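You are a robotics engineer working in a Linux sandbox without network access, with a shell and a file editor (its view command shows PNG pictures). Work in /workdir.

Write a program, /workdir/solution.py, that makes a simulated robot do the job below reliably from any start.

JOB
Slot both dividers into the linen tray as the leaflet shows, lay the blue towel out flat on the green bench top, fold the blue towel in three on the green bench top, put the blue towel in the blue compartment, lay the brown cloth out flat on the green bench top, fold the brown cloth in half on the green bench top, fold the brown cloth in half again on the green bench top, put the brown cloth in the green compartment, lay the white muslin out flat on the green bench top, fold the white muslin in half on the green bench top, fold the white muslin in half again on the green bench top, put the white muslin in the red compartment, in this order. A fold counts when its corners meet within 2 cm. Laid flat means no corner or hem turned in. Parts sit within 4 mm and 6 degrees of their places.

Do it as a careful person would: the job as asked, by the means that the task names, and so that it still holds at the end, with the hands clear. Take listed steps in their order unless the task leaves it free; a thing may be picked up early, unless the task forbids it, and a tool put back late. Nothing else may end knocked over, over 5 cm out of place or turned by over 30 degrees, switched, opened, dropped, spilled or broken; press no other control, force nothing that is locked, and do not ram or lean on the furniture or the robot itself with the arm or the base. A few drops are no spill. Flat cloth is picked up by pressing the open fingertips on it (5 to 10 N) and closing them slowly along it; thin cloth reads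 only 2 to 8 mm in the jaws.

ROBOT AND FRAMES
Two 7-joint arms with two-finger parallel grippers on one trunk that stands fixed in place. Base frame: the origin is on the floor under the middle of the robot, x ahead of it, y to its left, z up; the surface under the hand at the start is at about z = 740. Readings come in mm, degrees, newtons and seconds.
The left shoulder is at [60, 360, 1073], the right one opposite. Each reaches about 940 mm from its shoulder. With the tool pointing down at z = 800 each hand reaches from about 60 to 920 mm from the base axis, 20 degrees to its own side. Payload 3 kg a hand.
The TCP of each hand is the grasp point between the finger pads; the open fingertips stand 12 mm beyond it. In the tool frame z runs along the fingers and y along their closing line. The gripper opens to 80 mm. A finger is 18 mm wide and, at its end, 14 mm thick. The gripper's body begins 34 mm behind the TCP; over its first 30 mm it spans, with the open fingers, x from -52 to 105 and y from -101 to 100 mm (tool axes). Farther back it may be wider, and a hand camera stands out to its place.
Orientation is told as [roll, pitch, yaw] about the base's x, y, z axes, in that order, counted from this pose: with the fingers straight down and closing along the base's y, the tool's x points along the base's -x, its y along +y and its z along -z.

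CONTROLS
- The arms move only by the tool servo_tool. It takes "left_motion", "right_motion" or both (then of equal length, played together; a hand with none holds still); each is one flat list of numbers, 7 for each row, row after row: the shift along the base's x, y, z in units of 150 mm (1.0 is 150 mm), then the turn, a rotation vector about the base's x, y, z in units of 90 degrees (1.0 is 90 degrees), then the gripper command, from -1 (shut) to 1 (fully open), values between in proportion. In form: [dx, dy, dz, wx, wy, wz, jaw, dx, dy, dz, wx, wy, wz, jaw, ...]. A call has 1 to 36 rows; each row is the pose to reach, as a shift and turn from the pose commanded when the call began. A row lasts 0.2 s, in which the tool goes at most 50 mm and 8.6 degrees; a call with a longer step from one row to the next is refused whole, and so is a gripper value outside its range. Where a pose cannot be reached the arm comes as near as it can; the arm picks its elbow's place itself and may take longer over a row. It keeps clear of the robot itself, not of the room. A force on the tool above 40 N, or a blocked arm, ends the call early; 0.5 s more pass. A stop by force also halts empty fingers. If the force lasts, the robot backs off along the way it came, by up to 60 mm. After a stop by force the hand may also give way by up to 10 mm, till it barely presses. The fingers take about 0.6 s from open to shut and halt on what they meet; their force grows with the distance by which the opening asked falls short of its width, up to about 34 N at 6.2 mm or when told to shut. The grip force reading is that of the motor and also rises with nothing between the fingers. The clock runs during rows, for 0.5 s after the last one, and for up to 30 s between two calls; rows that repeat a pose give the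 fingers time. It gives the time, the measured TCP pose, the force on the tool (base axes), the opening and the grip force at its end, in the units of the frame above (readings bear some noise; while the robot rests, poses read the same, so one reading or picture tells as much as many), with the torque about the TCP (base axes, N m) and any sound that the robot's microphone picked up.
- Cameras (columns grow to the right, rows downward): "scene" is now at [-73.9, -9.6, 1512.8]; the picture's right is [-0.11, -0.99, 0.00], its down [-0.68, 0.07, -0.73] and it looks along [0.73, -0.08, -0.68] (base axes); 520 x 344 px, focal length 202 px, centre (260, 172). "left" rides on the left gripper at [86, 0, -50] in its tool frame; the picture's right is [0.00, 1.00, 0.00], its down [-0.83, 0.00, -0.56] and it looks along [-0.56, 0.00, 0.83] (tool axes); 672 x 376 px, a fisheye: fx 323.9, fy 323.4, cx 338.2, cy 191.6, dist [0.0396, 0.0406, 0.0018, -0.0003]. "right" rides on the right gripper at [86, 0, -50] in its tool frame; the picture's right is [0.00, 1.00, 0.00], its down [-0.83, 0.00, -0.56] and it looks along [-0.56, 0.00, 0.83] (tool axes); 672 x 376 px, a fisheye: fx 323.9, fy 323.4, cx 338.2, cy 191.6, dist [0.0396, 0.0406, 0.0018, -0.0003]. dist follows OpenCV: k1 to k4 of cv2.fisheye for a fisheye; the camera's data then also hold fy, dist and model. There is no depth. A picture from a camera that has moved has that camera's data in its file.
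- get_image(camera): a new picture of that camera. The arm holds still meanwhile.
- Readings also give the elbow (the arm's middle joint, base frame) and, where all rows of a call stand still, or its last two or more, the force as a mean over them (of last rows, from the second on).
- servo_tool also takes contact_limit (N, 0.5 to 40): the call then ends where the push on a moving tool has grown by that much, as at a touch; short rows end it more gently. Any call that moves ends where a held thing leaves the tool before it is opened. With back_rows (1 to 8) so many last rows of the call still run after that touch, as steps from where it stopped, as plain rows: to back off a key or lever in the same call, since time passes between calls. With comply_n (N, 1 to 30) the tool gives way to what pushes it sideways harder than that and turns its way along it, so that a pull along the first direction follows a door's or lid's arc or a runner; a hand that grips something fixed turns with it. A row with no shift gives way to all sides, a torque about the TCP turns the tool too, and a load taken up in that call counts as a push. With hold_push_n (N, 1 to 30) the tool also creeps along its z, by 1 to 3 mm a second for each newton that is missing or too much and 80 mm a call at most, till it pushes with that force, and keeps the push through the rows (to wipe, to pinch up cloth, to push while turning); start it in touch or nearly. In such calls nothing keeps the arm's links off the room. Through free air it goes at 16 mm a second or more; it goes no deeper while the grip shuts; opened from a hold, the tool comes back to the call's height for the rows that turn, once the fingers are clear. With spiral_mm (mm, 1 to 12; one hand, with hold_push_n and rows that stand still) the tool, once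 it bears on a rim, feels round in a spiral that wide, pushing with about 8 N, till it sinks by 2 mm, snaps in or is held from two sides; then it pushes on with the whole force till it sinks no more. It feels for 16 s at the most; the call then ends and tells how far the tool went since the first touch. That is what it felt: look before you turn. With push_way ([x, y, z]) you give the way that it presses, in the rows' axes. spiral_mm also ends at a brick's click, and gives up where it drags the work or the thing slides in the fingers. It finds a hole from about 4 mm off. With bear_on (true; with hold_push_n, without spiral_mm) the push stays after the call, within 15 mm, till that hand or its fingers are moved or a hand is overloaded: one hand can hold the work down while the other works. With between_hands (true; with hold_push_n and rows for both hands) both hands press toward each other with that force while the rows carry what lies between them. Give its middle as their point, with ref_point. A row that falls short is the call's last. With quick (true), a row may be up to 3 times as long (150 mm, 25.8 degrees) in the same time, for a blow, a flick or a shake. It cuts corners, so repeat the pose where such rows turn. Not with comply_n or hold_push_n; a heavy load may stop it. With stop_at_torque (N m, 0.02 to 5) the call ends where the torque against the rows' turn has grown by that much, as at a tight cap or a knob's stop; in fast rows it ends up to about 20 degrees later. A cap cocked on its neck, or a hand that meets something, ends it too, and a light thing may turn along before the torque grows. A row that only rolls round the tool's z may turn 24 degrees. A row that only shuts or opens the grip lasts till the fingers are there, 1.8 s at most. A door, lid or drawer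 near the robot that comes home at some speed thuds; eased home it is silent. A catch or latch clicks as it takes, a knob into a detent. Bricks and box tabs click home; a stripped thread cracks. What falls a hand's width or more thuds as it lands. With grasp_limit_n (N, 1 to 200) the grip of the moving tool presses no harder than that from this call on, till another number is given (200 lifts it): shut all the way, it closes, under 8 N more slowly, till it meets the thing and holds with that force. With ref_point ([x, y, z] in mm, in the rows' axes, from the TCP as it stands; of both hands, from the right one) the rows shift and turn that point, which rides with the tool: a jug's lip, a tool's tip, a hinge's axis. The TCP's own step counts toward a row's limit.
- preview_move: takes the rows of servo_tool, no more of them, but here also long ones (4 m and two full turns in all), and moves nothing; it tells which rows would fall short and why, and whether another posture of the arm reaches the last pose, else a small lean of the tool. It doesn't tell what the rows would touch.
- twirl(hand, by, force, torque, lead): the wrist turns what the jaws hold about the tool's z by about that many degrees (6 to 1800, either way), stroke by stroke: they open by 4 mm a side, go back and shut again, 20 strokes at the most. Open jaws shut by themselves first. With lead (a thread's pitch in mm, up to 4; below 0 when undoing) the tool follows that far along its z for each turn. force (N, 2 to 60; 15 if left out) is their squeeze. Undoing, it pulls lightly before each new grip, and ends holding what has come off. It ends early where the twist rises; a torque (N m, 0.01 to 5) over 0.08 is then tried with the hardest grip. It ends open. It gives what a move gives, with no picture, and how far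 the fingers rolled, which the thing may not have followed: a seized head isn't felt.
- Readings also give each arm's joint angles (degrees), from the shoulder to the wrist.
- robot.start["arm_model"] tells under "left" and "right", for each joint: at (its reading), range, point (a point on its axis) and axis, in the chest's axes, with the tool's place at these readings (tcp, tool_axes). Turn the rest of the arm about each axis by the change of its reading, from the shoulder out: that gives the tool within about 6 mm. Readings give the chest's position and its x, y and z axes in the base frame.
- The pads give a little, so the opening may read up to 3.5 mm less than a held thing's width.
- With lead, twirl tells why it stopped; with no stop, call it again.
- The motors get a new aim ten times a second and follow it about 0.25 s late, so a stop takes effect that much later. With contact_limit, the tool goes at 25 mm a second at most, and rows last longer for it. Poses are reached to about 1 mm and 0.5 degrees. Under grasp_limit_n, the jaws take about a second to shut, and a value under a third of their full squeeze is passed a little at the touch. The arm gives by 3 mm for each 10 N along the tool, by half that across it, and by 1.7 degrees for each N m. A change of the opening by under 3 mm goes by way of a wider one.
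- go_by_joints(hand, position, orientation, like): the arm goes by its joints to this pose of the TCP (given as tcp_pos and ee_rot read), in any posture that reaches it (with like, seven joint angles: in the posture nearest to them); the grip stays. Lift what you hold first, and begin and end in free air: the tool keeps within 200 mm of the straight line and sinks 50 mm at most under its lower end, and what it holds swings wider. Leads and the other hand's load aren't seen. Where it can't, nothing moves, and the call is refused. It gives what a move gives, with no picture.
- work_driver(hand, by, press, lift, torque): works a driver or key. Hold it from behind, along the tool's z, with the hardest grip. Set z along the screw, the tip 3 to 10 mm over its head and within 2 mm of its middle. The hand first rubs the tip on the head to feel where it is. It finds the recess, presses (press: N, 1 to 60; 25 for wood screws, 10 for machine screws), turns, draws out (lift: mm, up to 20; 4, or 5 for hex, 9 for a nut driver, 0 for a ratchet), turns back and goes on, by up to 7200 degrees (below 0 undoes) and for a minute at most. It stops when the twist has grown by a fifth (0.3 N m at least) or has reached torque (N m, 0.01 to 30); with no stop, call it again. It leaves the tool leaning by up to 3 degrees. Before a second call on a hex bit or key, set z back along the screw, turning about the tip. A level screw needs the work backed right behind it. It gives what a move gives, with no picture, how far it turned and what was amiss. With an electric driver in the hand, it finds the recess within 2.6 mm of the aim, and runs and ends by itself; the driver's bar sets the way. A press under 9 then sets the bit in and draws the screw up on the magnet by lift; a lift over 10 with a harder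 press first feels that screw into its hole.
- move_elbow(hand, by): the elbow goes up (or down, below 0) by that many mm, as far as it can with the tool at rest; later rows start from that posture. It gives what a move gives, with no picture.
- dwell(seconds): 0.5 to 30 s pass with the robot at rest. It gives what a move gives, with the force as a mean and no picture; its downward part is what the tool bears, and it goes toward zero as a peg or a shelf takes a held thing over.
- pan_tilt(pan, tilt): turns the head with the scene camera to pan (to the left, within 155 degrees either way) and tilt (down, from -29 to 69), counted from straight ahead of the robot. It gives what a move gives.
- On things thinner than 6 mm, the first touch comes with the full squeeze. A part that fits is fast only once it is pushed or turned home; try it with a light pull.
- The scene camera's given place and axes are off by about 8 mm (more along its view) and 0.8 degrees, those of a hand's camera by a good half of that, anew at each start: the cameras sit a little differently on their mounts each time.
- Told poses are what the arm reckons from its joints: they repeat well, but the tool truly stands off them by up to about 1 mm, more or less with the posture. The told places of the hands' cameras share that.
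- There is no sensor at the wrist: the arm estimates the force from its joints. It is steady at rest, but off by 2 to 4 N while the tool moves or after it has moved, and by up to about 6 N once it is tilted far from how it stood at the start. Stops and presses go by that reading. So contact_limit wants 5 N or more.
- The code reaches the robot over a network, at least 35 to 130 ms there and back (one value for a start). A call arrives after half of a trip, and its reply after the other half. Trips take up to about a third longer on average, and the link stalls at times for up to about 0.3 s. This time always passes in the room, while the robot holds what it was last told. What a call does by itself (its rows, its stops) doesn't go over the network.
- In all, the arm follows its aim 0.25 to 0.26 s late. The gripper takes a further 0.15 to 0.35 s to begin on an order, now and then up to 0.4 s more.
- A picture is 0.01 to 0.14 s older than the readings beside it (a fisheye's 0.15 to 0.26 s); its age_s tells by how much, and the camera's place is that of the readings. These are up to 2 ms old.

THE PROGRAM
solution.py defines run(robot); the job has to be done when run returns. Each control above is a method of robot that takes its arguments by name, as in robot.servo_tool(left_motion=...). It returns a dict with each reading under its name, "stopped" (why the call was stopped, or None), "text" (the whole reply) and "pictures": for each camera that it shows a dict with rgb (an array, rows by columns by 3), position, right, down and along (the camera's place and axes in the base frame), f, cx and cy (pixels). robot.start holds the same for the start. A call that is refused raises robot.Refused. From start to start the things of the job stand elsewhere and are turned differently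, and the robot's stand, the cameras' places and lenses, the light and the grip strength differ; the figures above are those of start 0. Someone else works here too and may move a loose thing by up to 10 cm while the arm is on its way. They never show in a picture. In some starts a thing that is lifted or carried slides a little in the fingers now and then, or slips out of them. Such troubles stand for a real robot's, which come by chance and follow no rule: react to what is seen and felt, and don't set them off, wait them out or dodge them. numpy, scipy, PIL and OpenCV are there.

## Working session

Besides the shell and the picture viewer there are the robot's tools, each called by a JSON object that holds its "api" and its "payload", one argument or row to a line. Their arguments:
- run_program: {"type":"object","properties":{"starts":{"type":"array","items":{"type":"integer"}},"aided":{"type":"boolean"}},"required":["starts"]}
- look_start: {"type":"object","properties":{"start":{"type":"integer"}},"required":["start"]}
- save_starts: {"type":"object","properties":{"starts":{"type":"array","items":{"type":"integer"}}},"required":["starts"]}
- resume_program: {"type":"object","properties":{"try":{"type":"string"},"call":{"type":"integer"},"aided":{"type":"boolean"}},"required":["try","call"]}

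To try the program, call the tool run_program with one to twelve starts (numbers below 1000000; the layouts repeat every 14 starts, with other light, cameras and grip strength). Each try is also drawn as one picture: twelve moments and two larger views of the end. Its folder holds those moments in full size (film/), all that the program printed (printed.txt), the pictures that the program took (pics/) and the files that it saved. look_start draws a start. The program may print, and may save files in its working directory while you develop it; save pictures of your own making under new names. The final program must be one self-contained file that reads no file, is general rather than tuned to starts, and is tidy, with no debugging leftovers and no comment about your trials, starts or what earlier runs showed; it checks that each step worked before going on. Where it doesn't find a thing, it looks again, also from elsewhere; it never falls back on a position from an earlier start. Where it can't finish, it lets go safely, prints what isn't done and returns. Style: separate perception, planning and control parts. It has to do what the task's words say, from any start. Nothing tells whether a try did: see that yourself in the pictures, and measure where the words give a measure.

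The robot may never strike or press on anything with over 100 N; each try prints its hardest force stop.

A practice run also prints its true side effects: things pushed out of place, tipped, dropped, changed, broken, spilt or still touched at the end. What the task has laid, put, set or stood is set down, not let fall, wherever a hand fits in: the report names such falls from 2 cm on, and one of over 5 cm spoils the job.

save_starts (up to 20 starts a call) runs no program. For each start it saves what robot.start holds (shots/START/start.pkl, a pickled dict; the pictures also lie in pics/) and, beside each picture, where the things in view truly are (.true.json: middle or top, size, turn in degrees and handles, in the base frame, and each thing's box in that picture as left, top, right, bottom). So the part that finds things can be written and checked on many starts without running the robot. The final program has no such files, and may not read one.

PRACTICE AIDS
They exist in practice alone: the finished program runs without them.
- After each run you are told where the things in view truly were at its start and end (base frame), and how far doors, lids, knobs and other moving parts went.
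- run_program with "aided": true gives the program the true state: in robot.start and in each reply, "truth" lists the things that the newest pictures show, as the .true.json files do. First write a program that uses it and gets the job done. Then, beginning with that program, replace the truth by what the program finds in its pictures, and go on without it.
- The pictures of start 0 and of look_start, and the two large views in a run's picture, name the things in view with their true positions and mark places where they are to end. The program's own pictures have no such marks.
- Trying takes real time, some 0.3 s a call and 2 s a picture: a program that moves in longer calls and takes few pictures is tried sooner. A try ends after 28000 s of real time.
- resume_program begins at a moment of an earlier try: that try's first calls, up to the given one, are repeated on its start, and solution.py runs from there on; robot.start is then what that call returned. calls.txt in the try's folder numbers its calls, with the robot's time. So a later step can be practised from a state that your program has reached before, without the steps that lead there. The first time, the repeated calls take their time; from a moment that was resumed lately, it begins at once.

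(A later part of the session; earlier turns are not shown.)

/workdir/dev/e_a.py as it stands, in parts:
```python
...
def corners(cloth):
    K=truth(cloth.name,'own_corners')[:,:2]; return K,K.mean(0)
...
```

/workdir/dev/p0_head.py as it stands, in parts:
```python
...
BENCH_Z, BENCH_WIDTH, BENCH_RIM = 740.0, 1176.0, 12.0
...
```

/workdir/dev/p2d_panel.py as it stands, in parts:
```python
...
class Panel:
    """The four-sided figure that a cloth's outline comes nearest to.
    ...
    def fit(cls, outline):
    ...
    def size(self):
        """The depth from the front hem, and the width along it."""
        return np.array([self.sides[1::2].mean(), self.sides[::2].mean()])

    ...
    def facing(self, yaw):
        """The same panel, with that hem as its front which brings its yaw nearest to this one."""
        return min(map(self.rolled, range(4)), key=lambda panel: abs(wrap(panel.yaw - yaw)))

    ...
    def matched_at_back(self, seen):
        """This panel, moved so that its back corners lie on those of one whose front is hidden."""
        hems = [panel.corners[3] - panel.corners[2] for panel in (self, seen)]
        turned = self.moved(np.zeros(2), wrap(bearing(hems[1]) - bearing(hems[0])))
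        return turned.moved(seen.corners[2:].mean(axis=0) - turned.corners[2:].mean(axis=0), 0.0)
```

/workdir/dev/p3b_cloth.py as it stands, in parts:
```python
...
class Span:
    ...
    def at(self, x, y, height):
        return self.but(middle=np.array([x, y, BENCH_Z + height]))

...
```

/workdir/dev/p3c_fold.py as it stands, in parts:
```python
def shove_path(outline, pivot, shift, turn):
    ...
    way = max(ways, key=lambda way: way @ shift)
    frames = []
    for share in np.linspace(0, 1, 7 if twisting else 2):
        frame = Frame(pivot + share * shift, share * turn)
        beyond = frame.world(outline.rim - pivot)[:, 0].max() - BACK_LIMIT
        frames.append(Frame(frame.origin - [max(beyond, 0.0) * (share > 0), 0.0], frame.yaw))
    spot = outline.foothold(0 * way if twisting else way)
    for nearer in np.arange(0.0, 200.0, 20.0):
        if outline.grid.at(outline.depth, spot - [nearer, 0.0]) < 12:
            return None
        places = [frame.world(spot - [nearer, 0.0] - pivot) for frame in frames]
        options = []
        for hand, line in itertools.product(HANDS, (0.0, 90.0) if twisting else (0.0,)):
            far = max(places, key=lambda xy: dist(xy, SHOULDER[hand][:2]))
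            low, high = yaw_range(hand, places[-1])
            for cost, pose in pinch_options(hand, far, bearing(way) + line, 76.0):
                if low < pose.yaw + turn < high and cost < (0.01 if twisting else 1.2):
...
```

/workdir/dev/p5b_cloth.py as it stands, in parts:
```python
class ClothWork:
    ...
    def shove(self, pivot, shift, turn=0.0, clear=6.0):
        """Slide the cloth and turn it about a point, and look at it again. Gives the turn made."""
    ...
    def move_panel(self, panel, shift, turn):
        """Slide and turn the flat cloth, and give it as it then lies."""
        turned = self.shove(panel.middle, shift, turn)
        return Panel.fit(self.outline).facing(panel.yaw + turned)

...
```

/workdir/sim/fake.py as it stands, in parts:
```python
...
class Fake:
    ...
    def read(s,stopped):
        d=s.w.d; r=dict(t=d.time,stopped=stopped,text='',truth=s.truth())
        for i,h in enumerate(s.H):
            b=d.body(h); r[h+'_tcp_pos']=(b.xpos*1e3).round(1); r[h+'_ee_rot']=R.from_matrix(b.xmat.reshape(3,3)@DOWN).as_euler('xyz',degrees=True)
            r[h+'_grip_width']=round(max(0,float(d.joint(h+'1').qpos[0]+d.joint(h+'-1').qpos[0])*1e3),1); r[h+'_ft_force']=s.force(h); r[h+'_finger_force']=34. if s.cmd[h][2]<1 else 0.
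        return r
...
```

```bash
cd /workdir/dev; cat p5b_cloth.py e_dev.py e_j.py harness.py build.sh lg.sh; cat ../sim/t3.py
```

```text
class ClothWork:
    """Lays one cloth out flat, folds it and puts it in its compartment."""

    def __init__(self, place, cloth):
        self.place, self.cloth = place, cloth
        self.arms, self.hands = place.arms, Handling(place.arms)
        self.middle_y = float(np.clip(place.tray.origin[1] + TRAY_HALF + 310, -70, 0))
        self.front_x = edge_x(place.bench, self.middle_y)
        self.outline = None

    def run(self):
        persist(self.try_once, 4, self.arms.let_go)

    def try_once(self):
        panel = self.lay_flat()
        for layers in self.cloth.folds:
            panel = panel.lengthwise(0.0) if np.ptp(panel.size) > 60 else panel.facing(FRONT)
            if layers == 3:
                panel = self.fold(panel, 0.655).rolled(2)
            panel = self.fold(panel, 1.0)
        self.stow(panel.lengthwise(0.0) if np.ptp(panel.size) > 60 else panel)

    def look(self):
        """Find the cloth's outline, from right above it if it lies off to one side."""
        place = self.place
        for aside in (0, 200, -150):
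            y = self.middle_y + aside
            for _ in range(2):
                views = place.eyes.views_from(overview_poses(y))
                self.outline = find_cloth(list(views.values()), self.cloth.colour, place.tray, place.bench)
                if self.outline is None or abs(self.outline.middle[1] - y) < 200:
                    break
                y = float(np.clip(self.outline.middle[1], -200, 250))
            if self.outline:
                q = Panel.fit(self.outline); log("LOOK", self.cloth.colour, "area %.2f" % self.share, q.middle, "yaw %.1f" % q.yaw, q.sides, "gaps", q.gaps, "wavy %.0f" % q.waviness, truth(self.cloth.name))  # DEV
                return self.outline
        raise GiveUp("it is not to be seen on the bench")

    @property
    def share(self):
        """How much of the cloth lies open."""
        return self.outline.area / np.prod(self.cloth.size)

    def shove(self, pivot, shift, turn=0.0, clear=6.0):
        """Slide the cloth and turn it about a point, and look at it again. Gives the turn made."""
        for shift, turn in ((shift, turn), (shift, 0.0), ((-50.0, 0.0), 0.0)):
            plan = shove_path(self.outline, pivot, np.array(shift), turn * (1.04 if abs(turn) > 20 else 1.0))
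            if plan:
                log("shove", np.array(shift), round(turn), plan[0], plan[1][0].xy)  # DEV
                self.hands.shove(*plan, clear)
                self.look()
                return turn
        raise Setback("it lies out of reach")

    def set_aside(self, x):
        """If the cloth lies in the work place, carry it to the bench's left end."""
        arms, outline = self.arms, self.look()
        if outline.rim[:, 1].min() > self.middle_y + 190:
            return
        spots = (outline.foothold(np.zeros(2)), outline.foothold(np.array([-0.7, 0.7])))
        pinch = best_pinch([o for xy in spots for o in pinch_options("left", xy, 0.0, 60.0, play=90)], 0.0)
        if pinch is None:
            raise GiveUp("it lies out of reach")
        self.hands.pinch({"left": pinch}, outline.middle, 14.0)
        goal = np.array([x, self.place.bench.origin[1] - 120])
        marks = ((pinch.xy, 260), (goal - [40, 0], 260), (goal, 45))
        arms.go({"left": [arms.pose["left"].shifted(up=60)]
                 + [reaching("left", Pose(at_height(xy, BENCH_Z + up), opening=0.0)) for xy, up in marks]})
        self.hands.release(["left"], 60.0)
        if self.look().rim[:, 1].min() < self.middle_y + 150:
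            raise Setback("it still lies in the work place")

    def lay_flat(self):
        """Work on the cloth till it lies flat, and give its panel."""
        self.look()
        shunned, shares, shoves = [], [], 0
        for step in range(30):
            outline, panel = self.outline, Panel.fit(self.outline)
            lack = np.array(self.cloth.size) - panel.lengthwise(0.0).size
            squarish = self.share > 0.86 and panel.gaps.max() < 13 + step / 5 and panel.waviness < 14 + step / 5
            try:
                if np.sum(outline.rim[:, 0] < self.front_x + BENCH_RIM + 6) > 25 and shoves < 3:
                    shoves += 1
                    self.shove(outline.middle, (min(90.0, BACK_LIMIT - outline.rim[:, 0].max()), 0.0))
                elif squarish and lack.max() < 15 + step / 3 and self.share > 0.935 - step / 1000:
                    log("FLAT", len(shares), truth(self.cloth.name))  # DEV
                    return panel
                elif squarish and shoves < 2:
                    shoves += 1
                    way = heading(panel.lengthwise(0.0).yaw + 90 * np.argmax(lack))
                    self.shove(panel.middle, 35 * way * np.sign(way @ ([760, self.middle_y] - panel.middle)))
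                else:
                    stuck = len(shares) >= 3 and max(shares[-2:] + [self.share]) < 0.55
                    move = self.choose_move(shunned, stuck, shoves < 3)
                    if isinstance(move, float):
                        shoves = 3
                        self.shove(outline.middle, [700, self.middle_y] - outline.middle, move, 12.0)
                        continue
                    shares = [] if isinstance(move, Drag) else shares + [self.share]
                    shunned += [tip.xy for tip in ([move.tip] if isinstance(move, Drag) else move.tips.values())]
                    self.drag(move) if isinstance(move, Drag) else self.spread(move)
                    shunned, shoves = [], 0
                    self.look()
            except Setback as setback:
                log("SETBACK", setback)  # DEV
                self.arms.let_go()
                self.look()
        raise GiveUp("it does not come flat")

    def choose_move(self, shunned, stuck, may_turn):
        """The best move that the arms can make; a drag fetches a far cloth and loosens a stuck one."""
        outline = self.outline
        far = dist(outline.middle, (700, self.middle_y)) > 230
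        moves = spreading_moves(outline, self.cloth, shunned, self.front_x + BENCH_RIM + 7)
        if (far or stuck) and self.share < 0.6:
            moves.sort(key=lambda move: not isinstance(move[1], Drag))
        log("tips", [(t.xy.astype(int).tolist(), round(t.angle), round(100 * t.chance), label(self.cloth, t)) for t in outline.tips() if t.angle < 145])  # DEV
        for worth, move in moves:
            if isinstance(move, HemGrip):
                over = {hand: pose.shifted(up=120) for hand, pose in move.pinches.items()}
                lift = lifting_path(move.pinches, self.hanging_span(move))
                if not self.arms.can_follow(together([over, move.pinches] + lift[1::2])):
                    continue
            if may_turn or not isinstance(move, float):
                log("ACT", round(worth, 2), ("turn", round(move)) if isinstance(move, float) else ("drag", label(self.cloth, move.tip)) if isinstance(move, Drag) else ("pair", [label(self.cloth, t) for t in move.tips.values()], move.side))  # DEV
                return move
        return 60.0

    def hanging_span(self, grip):
        gap = Span.of(grip.pinches).gap
        return level_span((670, self.middle_y), self.cloth.size[0] + 20, 90.0, max(gap - 12, 135.0))

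    def spread(self, grip):
        """Hang the cloth up by two tips, pull it taut, and lay it down toward the robot.

        A cloth that hangs by one hem is drawn out over the bench's edge, where that hem falls open.
        """
        arms, (length, width) = self.arms, self.cloth.size
        self.hands.pinch(grip.pinches, self.outline.middle)
        span = self.hanging_span(grip)
        arms.go(together(lifting_path(dict(arms.pose), span)), settle=1)
        gap = self.hands.stretch(span, np.hypot(length, width))
        hem = min((length, width), key=lambda side: abs(gap + 42 - side))
        by_hem = abs(gap + 42 - hem) < 24
        drop = (length + width - hem if by_hem else width) - 45
        end = self.front_x + (-30 if by_hem and self.share > 0.5 and IRON else 60)
        log("taut", round(gap), by_hem, round(end), [arms.width(h) for h in HANDS], truth(self.cloth.name))  # DEV
        ends = level_span((end, self.middle_y), 30, 90.0, gap).upright()
        arms.go(together(laying_path(ends, np.array([-1.0, 0.0]), drop)), (35.0, 8.0))
        self.hands.release(HANDS, 40.0, (-15.0, 0.0))

    def drag(self, move):
        """Hang the cloth up by one tip, and draw it out across the work place."""
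        arms, hand = self.arms, move.hand
        self.hands.pinch({hand: move.pinch}, self.outline.middle)
        drop, way = np.hypot(*self.cloth.size) - 55, np.array([0.0, SIDE[hand]])
        end = np.array([690.0, self.middle_y - 20]) + way * (drop / 2 - 10)
        yaw = jaw_yaw(hand, end, 0.0, arms.pose[hand].yaw)
        lay = together(laying_path({hand: Pose(at_height(end, BENCH_Z + 30), yaw, opening=0.0)}, way, drop, 0.0))
        raised = reaching(hand, arms.pose[hand].but(lean=(0.0, 0.0)).at_z(BENCH_Z + 0.7 * drop))
        arms.go({hand: [arms.pose[hand].shifted(up=45), raised, lay[hand][0]]}, settle=2)
        arms.go({hand: lay[hand][1:]}, (35.0, 8.0))
        self.hands.release([hand], 40.0, 15 * way)

    def move_panel(self, panel, shift, turn):
        """Slide and turn the flat cloth, and give it as it then lies."""
        turned = self.shove(panel.middle, shift, turn)
        return Panel.fit(self.outline).facing(panel.yaw + turned)

    def square_up(self, panel):
        """Bring the cloth to the middle of the work place, its front hem toward the robot."""
        for _ in range(5):
            turn = wrap(self.place.bench.yaw - panel.yaw)
            x = max(self.front_x + 26 + panel.size[0] / 2, 690.0)
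            shift = np.array([x, max(self.middle_y, -35.0)]) - panel.middle
            in_view = panel.corners[:, 0].min() > self.front_x + BENCH_RIM + 4
            if abs(turn) < 14 and abs(shift[1]) < 45 and in_view:
                return panel
            panel = self.move_panel(panel, shift, turn)
        raise Setback("it does not come square")

    def overhang(self, whole, by):
        """Slide the cloth till its front hem juts out over the bench's edge."""
        bench = self.place.bench
        for moves in range(4):
            turn = wrap(bench.yaw - whole.yaw)
            hem = whole.moved(np.zeros(2), turn).corners[:2].mean(axis=0)
            short = hem[0] - edge_x(bench, hem[1]) + by
            log("overhang short %.1f turn %.1f" % (short, turn), whole.corners[:2].ravel())  # DEV
            if abs(short) + abs(np.radians(turn)) * whole.size[1] / 2 < 4.5 + moves:
                return whole
            whole = whole.matched_at_back(self.move_panel(whole, np.array([-short, 0.0]), turn))
        raise Setback("its hem does not come to the bench's edge")

    def clamp(self, panel, places, toe):
        """Take the front hem between the fingers at these shares of its length; gives the panel."""
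        panel = self.square_up(panel)
        for by in (OVERHANG, OVERHANG + 8):
            panel = self.overhang(panel, by)
            left, right = panel.corners[:2, 1]
            if self.hands.clamp({hand: clamp_paths(hand, self.place.bench, left + share * (right - left), toe)
                                 for hand, share in places.items()}):
                scene(self.place, self.cloth.name, "clamped")  # DEV
                return panel
        raise Setback("the fingers missed its hem")

    def fold(self, panel, share):
        """Carry the front hem over to this share of the cloth's depth, and give the folded cloth."""
        inset, toe = (11.0, 7.0) if panel.size[1] < 200 else (17.0, 0.0)
        panel = self.clamp(panel, {"left": inset / panel.size[1], "right": 1 - inset / panel.size[1]}, toe)
        paths = {}
        for hand, (front, back) in zip(HANDS, panel.corners[[[0, 3], [1, 2]]]):
            start = self.arms.pose[hand].xy
            goal = front + share * (back - front) + [0.0, start[1] - front[1]]
            paths[hand] = turning_path(hand, start, goal, toe)
        self.arms.go(paths, (25.0, 8.0))
        self.hands.release(HANDS, 26.0, (8.0, 0.0))
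        folded = Panel.fit(self.look()).facing(panel.yaw)
        wanted = panel.size * [1 - share / 2, 1.0]
        log("FOLDED", share, "off", folded.size - wanted, truth(self.cloth.name))  # DEV
        if np.abs(folded.size - wanted).max() > 22 or folded.gaps.max() > 22:
            raise Setback("the fold is not neat")
        return folded

    def stow(self, panel):
        """Hang the folded cloth up by its front, and lay it in its compartment."""
        place, arms = self.place, self.arms
        panel = self.clamp(panel, {"right": 0.5}, 0.0)
        lift, carry, lay = stowing_paths(arms.pose["right"].xy, panel.size[0], place.tray.world(self.cloth.place))
        arms.go({"right": lift}, (25.0, 8.0))
        arms.go({"right": carry}, (36.0, 8.0), settle=3)
        scene(self.place, self.cloth.name, "hanging")  # DEV
        arms.go({"right": lay}, GENTLE)
        self.hands.release(["right"], 24.0, (-6.0, 0.0))
        place.look_at_tray(pose_above(place.tray.world((0, self.cloth.place[1] * 0.6)), 300, DIVIDERS[0]))
        log("STOWED", truth(self.cloth.name), place.tray.world(self.cloth.place))  # DEV
LAYOUT=[(500.5,125.8),(649.6,164.5),(479.3,75.6),(406.3,58.1),(554.2,154.3),(605.7,121.4),(549.4,37.2),(477.4,80.9),(623.3,107.9),(582.6,138.3),(481.6,61.6),(532.2,137.7),(480.0,70.7),(406.4,56.1)]
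def layout(robot): return int(np.argmin([dist(robot.start['left_tcp_pos'][:2],q) for q in LAYOUT]))
X,Y=np.eye(2)
def scene(p,name,tag=''):
    p.eyes.robot.get_image(camera='scene'); log(tag,truth(name))
def feasible(p,paths):
    a=p.arms; rows=a._rows(paths,(400,60),0)
    r=a.robot.preview_move(**{h+'_motion':a._motion(h,rows[:,i]) for i,h in enumerate(paths)})
    ok='fall short' not in r['text']
    if not ok: log('preview',r['text'][:240].replace('\n',' '))
    return ok
def label(cloth,tip):
    K=truth(cloth.name,'own_corners'); d=np.linalg.norm(K[:,:2]-tip.xy,axis=1); i=int(np.argmin(d))
    return i if d[i]<14 and K[i][2]<765 else None
def cams(p,name,tag,hands=HANDS):
    for h in hands: p.eyes.view(h)
    scene(p,name,tag)
IRON=True; FRONT=180.0
def heap_to_tray(p,cloth):
    w=ClothWork(p,cloth); a=p.arms; o=w.look(); h='right'
    g=best_pinch(pinch_options(h,o.middle,0,60,play=90),0); w.hands.pinch({h:g},o.middle,14); t=p.tray.world(cloth.place)
    a.go({h:[a.pose[h].shifted(up=60)]+[reaching(h,Pose(at_height(xy,z),opening=0.)) for xy,z in ((g.xy,1100),(t-[40,0],1100),(t,820))]}); w.hands.release([h],60)
def attempt(f,*a):
    try: f(*a); return True
    except (GiveUp,Setback) as e: log('GIVEUP',e)
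    except Exception: log('BUG',traceback.format_exc())
class TimeUp(BaseException): pass
def cap(limit):
    look=ClothWork.look
    def capped(self):
        if _S['t']>limit: raise TimeUp()
        return look(self)
    ClothWork.look=capped
def main(robot):
    global IRON,FRONT
    n=layout(robot); IRON=n%2==0; FRONT=180.0 if n%4<2 else 0.0; log('LAYOUT',n,IRON,FRONT); cap(470)
    p=Workplace(robot); p.survey(); p.arms.travel({'left':waiting_pose('left')})
    for d in DIVIDERS: attempt(DividerWork(p,d).run)
    try:
        if n<6: attempt(ClothWork(p,CLOTHS[1]).set_aside,885.); order=CLOTHS
        else: attempt(heap_to_tray,p,CLOTHS[0]); order=CLOTHS[1:]
        if n>=9: attempt(ClothWork(p,CLOTHS[1]).set_aside,885.); order=order[::-1]
        for c in order:
            if not attempt(ClothWork(p,c).run): break
    except TimeUp: log('TIMEUP')
import builtins, time as _time, traceback
_log = open('log.txt', 'w'); _T = {}; _S = dict(n=0, t=0.0, w=_time.time())
np.set_printoptions(precision=1, suppress=True, linewidth=220)
def log(*a):
    builtins.print(f"[{_S['n']:3d} {_S['t']:5.0f}s w{_time.time()-_S['w']:5.0f}]", *a, file=_log); _log.flush()
def truth(name, key=None):
    t = _T.get(name)
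    if t is None: return None
    if key: return np.array(t[key])
    if 'own_corners' in t: return (np.array(t['own_corners']).astype(int).tolist(), t.get('lies_open'), t.get('top_z'))
    return {k: t[k] for k in ('centre', 'yaw', 'tilt') if k in t}
class Spy:
    def __init__(s, r): s._r = r; s.start = r.start; s.Refused = r.Refused; s._t(r.start)
    def _t(s, r):
        tr = r.get('truth')
        if tr is not None:
            for t in (tr['things'] if isinstance(tr, dict) else tr): _T[t['name']] = t
    def __getattr__(s, name):
        f = getattr(s._r, name)
        def g(**k):
            try: r = f(**k)
            except s.Refused as e:
                log('REFUSED', name, e); raise
            _S['n'] += 1; s._t(r)
            if name == 'get_image':
                if _T: builtins.print(_S['n'], k['camera'], __import__('json').dumps({n: t for n, t in _T.items() if 'own_corners' in t or 'divider' in n}), file=_tl); _tl.flush()
            elif 't' in r:
                _S['t'] = r['t']
                hs = [h for h in HANDS if h + '_motion' in k]
                builtins.print(f"   . {_S['n']:3d} {r['t']:6.1f}", name if name != 'servo_tool' else len(k[hs[0] + '_motion']) // 7, {a: b for a, b in k.items() if 'motion' not in a} or '',
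                    *[f"{h[0]}{np.array(r[h+'_tcp_pos'])}{np.array(r[h+'_ee_rot']).round()} F{np.array(r[h+'_ft_force']).round()} w{r[h+'_grip_width']} g{r[h+'_finger_force']:.0f}" for h in hs], ('STOP ' + r['stopped'][:110]) if r['stopped'] else '', file=_log); _log.flush()
            return r
        return g
_tl = open('truth.txt', 'w')
def run(robot):
    try: main(Spy(robot))
    except Exception:
        log(traceback.format_exc()); builtins.print(traceback.format_exc()[-600:])
    log('END')
#!/bin/bash
# build.sh EXPERIMENT.py  -> development build;  build.sh final -> clean file
cd /workdir/dev
if [ "$1" = final ]; then cat p[0-9]*.py | grep -v '# DEV$' > ../solution.py
else (cat p[0-9]*.py | sed 's/^def run(robot)/def main(robot)/'; cat harness.py; cat "$@" </dev/null) > ../solution.py; fi
python3 -m py_compile ../solution.py && wc -l ../solution.py
#!/bin/bash
# lg.sh rundir [width] : log lines without call lines
grep -v '^ ' $1/log.txt | sed -e 's/Frame(origin=array(//g; s/np.float64//g; s/array//g; s/\(\.[0-9][0-9]\)[0-9]*/\1/g' | cut -c1-${2:-170}
from fake import *
import traceback
G=program('e_dev.py','e_j.py'); blue=sys.argv[1]=='b'; cloth=G['CLOTHS'][0 if blue else 1]
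w=World(size=(.29,.41) if blue else (.27,.27),young=5e4,solver='CG'); w.set(w.rest+[-10,-100,0]); f=Fake(w,cloth.name,cloth.colour); f.LAYERS=True; p=workplace(G,f)
c=G['ClothWork'](p,cloth); p.look_at_tray=lambda q:None
if sys.argv[2]=='u':
    crumple(w,4); w.set(w.V+[50,100,0]); c.set_aside(885.); c.lay_flat()
else:
    G['Handling'].clamp=lambda s,P,f=G['Handling'].clamp:f(s,P) or True
    q=G['Panel'].fit(c.look()).lengthwise(0)
    try: c.fold(q,0.655)
    except G['Setback'] as e: print(e)
    c.stow(G['Panel'].fit(c.look()))
```

```bash
cd /workdir/dev; python3 - <<'E'
import re
s=open('p3c_fold.py').read()
s=s.replace("outline.grid.at(outline.depth, spot - [nearer, 0.0]) < 12","outline.grid.at(outline.depth, [spot - [nearer, 0.0]])[0] < 12")
open('p3c_fold.py','w').write(s)
E
cd ../sim; (timeout 250 python3 t3.py b f > /tmp/bf.txt 2>&1 &) ; sed -i 's/c.set_aside(885.); c.lay_flat()/c.lay_flat()/' t3.py; timeout 250 python3 t3.py s u > /tmp/su.txt 2>&1; sleep 2; cut -c1-220 /tmp/su.txt | tail -40; echo ------; cut -c1-220 /tmp/bf.txt | tail -40
```

```text
[   3] LOOK brown area 0.22 [771.2   5.7] yaw 3.7 [153.6 127.3  73.5 220.7] gaps [50.8  5.5 19.4  0.8] wavy 23 ([[872, -1, 771], [693, 19, 812], [772, 47, 765], [773, 80, 773]], 0.26, 841)
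[   3] tips [([689, -14], 89, 46, None), ([846, -48], 106, 28, None), ([869, -2], 74, 33, None), ([825, 31], 142, 1, None), ([785, 78], 118, 18, None), ([737, 86], 121, 12, None), ([695, 72], 107, 30, None)]
[   3] ACT 0.24 ('turn', 86)
[   3] shove [-68.2 -80.6] 86 right [760.  10.]
Traceback (most recent call last):
  File "/workdir/sim/t3.py", line 7, in <module>
    crumple(w,4); w.set(w.V+[50,100,0]); c.lay_flat()
                                         ~~~~~~~~~~^^
  File "/workdir/dev/p5b_cloth.py", line 99, in lay_flat
    self.shove(outline.middle, [700, self.middle_y] - outline.middle, move, 12.0)
    ~~~~~~~~~~^^^^^^^^^^^^^^^^^^^^^^^^^^^^^^^^^^^^^^^^^^^^^^^^^^^^^^^^^^^^^^^^^^^
  File "/workdir/dev/p5b_cloth.py", line 53, in shove
    self.look()
    ~~~~~~~~~^^
  File "/workdir/dev/p5b_cloth.py", line 39, in look
    raise GiveUp("it is not to be seen on the bench")
prog.GiveUp: it is not to be seen on the bench
------
[   0] LOOK blue area 0.98 [721. -99.] yaw 0.0 [411.3 291.3 411.3 291.3] gaps [2.6 3.6 2.8 1.9] wavy 0 ([[575, -305, 741], [865, -305, 741], [865, 105, 741], [575, 105, 741]], 0.99, 741)
[   0] shove [38.7 64. ] 90 right [722. -98.]
[   9] LOOK blue area 0.98 [722.3 -92.7] yaw 0.9 [412.  291.7 411.6 292. ] gaps [3.3 3.5 2.5 2.8] wavy 1 ([[579, -301, 741], [869, -297, 741], [863, 113, 741], [573, 109, 741]], 0.99, 741)
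[   9] shove [-22.3  57.7] -1 left [720.  84.]
[  15] LOOK blue area 0.98 [721.4 -89.2] yaw 1.1 [411.6 291.7 412.2 291.8] gaps [2.9 3.2 3.  3. ] wavy 1 ([[579, -298, 741], [869, -293, 741], [862, 117, 741], [572, 112, 741]], 0.99, 741)
[  15] shove [-21.5  54.2] -1 left [718.  88.]
[  21] LOOK blue area 0.98 [721.3 -83.9] yaw 1.7 [411.8 291.8 411.6 292. ] gaps [3.3 3.9 3.8 1.7] wavy 1 ([[581, -294, 741], [871, -285, 741], [859, 124, 741], [569, 116, 741]], 0.99, 741)
[  21] shove [-21.3  48.9] -2 left [716.  94.]
[  27] LOOK blue area 0.98 [720.5 -80.6] yaw 1.9 [412.1 291.8 411.7 291.9] gaps [3.  3.7 3.1 2.3] wavy 1 ([[581, -291, 741], [871, -282, 741], [858, 128, 741], [568, 119, 741]], 0.99, 741)
[  27] shove [-20.6  45.6] -2 left [714.  96.]
```

```bash
cd /workdir/dev; python3 - <<'E'
s=open('p5b_cloth.py').read()
s=s.replace('''        turned = self.shove(panel.middle, shift, turn)
        return Panel.fit(self.outline).facing(panel.yaw + turned)
''','''        turned = self.shove(panel.middle, shift, turn)
        seen = Panel.fit(self.outline).facing(panel.yaw + turned)
        in_view = seen.corners[:, 0].min() > self.front_x + BENCH_RIM + 6
        return seen if in_view else panel.matched_at_back(seen)
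''')
s=s.replace('''            x = max(self.front_x + 26 + panel.size[0] / 2, 690.0)''','''            x = max(self.front_x + 10 + panel.size[0] / 2, 690.0)''')
s=s.replace('''            in_view = panel.corners[:, 0].min() > self.front_x + BENCH_RIM + 4
            if abs(turn) < 14 and abs(shift[1]) < 45 and in_view:''','''            if abs(turn) < 14 and abs(shift[1]) < 45:''')
s=s.replace("whole = whole.matched_at_back(self.move_panel(whole, np.array([-short, 0.0]), turn))","whole = self.move_panel(whole, np.array([-short, 0.0]), turn)")
open('p5b_cloth.py','w').write(s)
E
./build.sh e_dev.py e_j.py
```

```text
1866 ../solution.py
```

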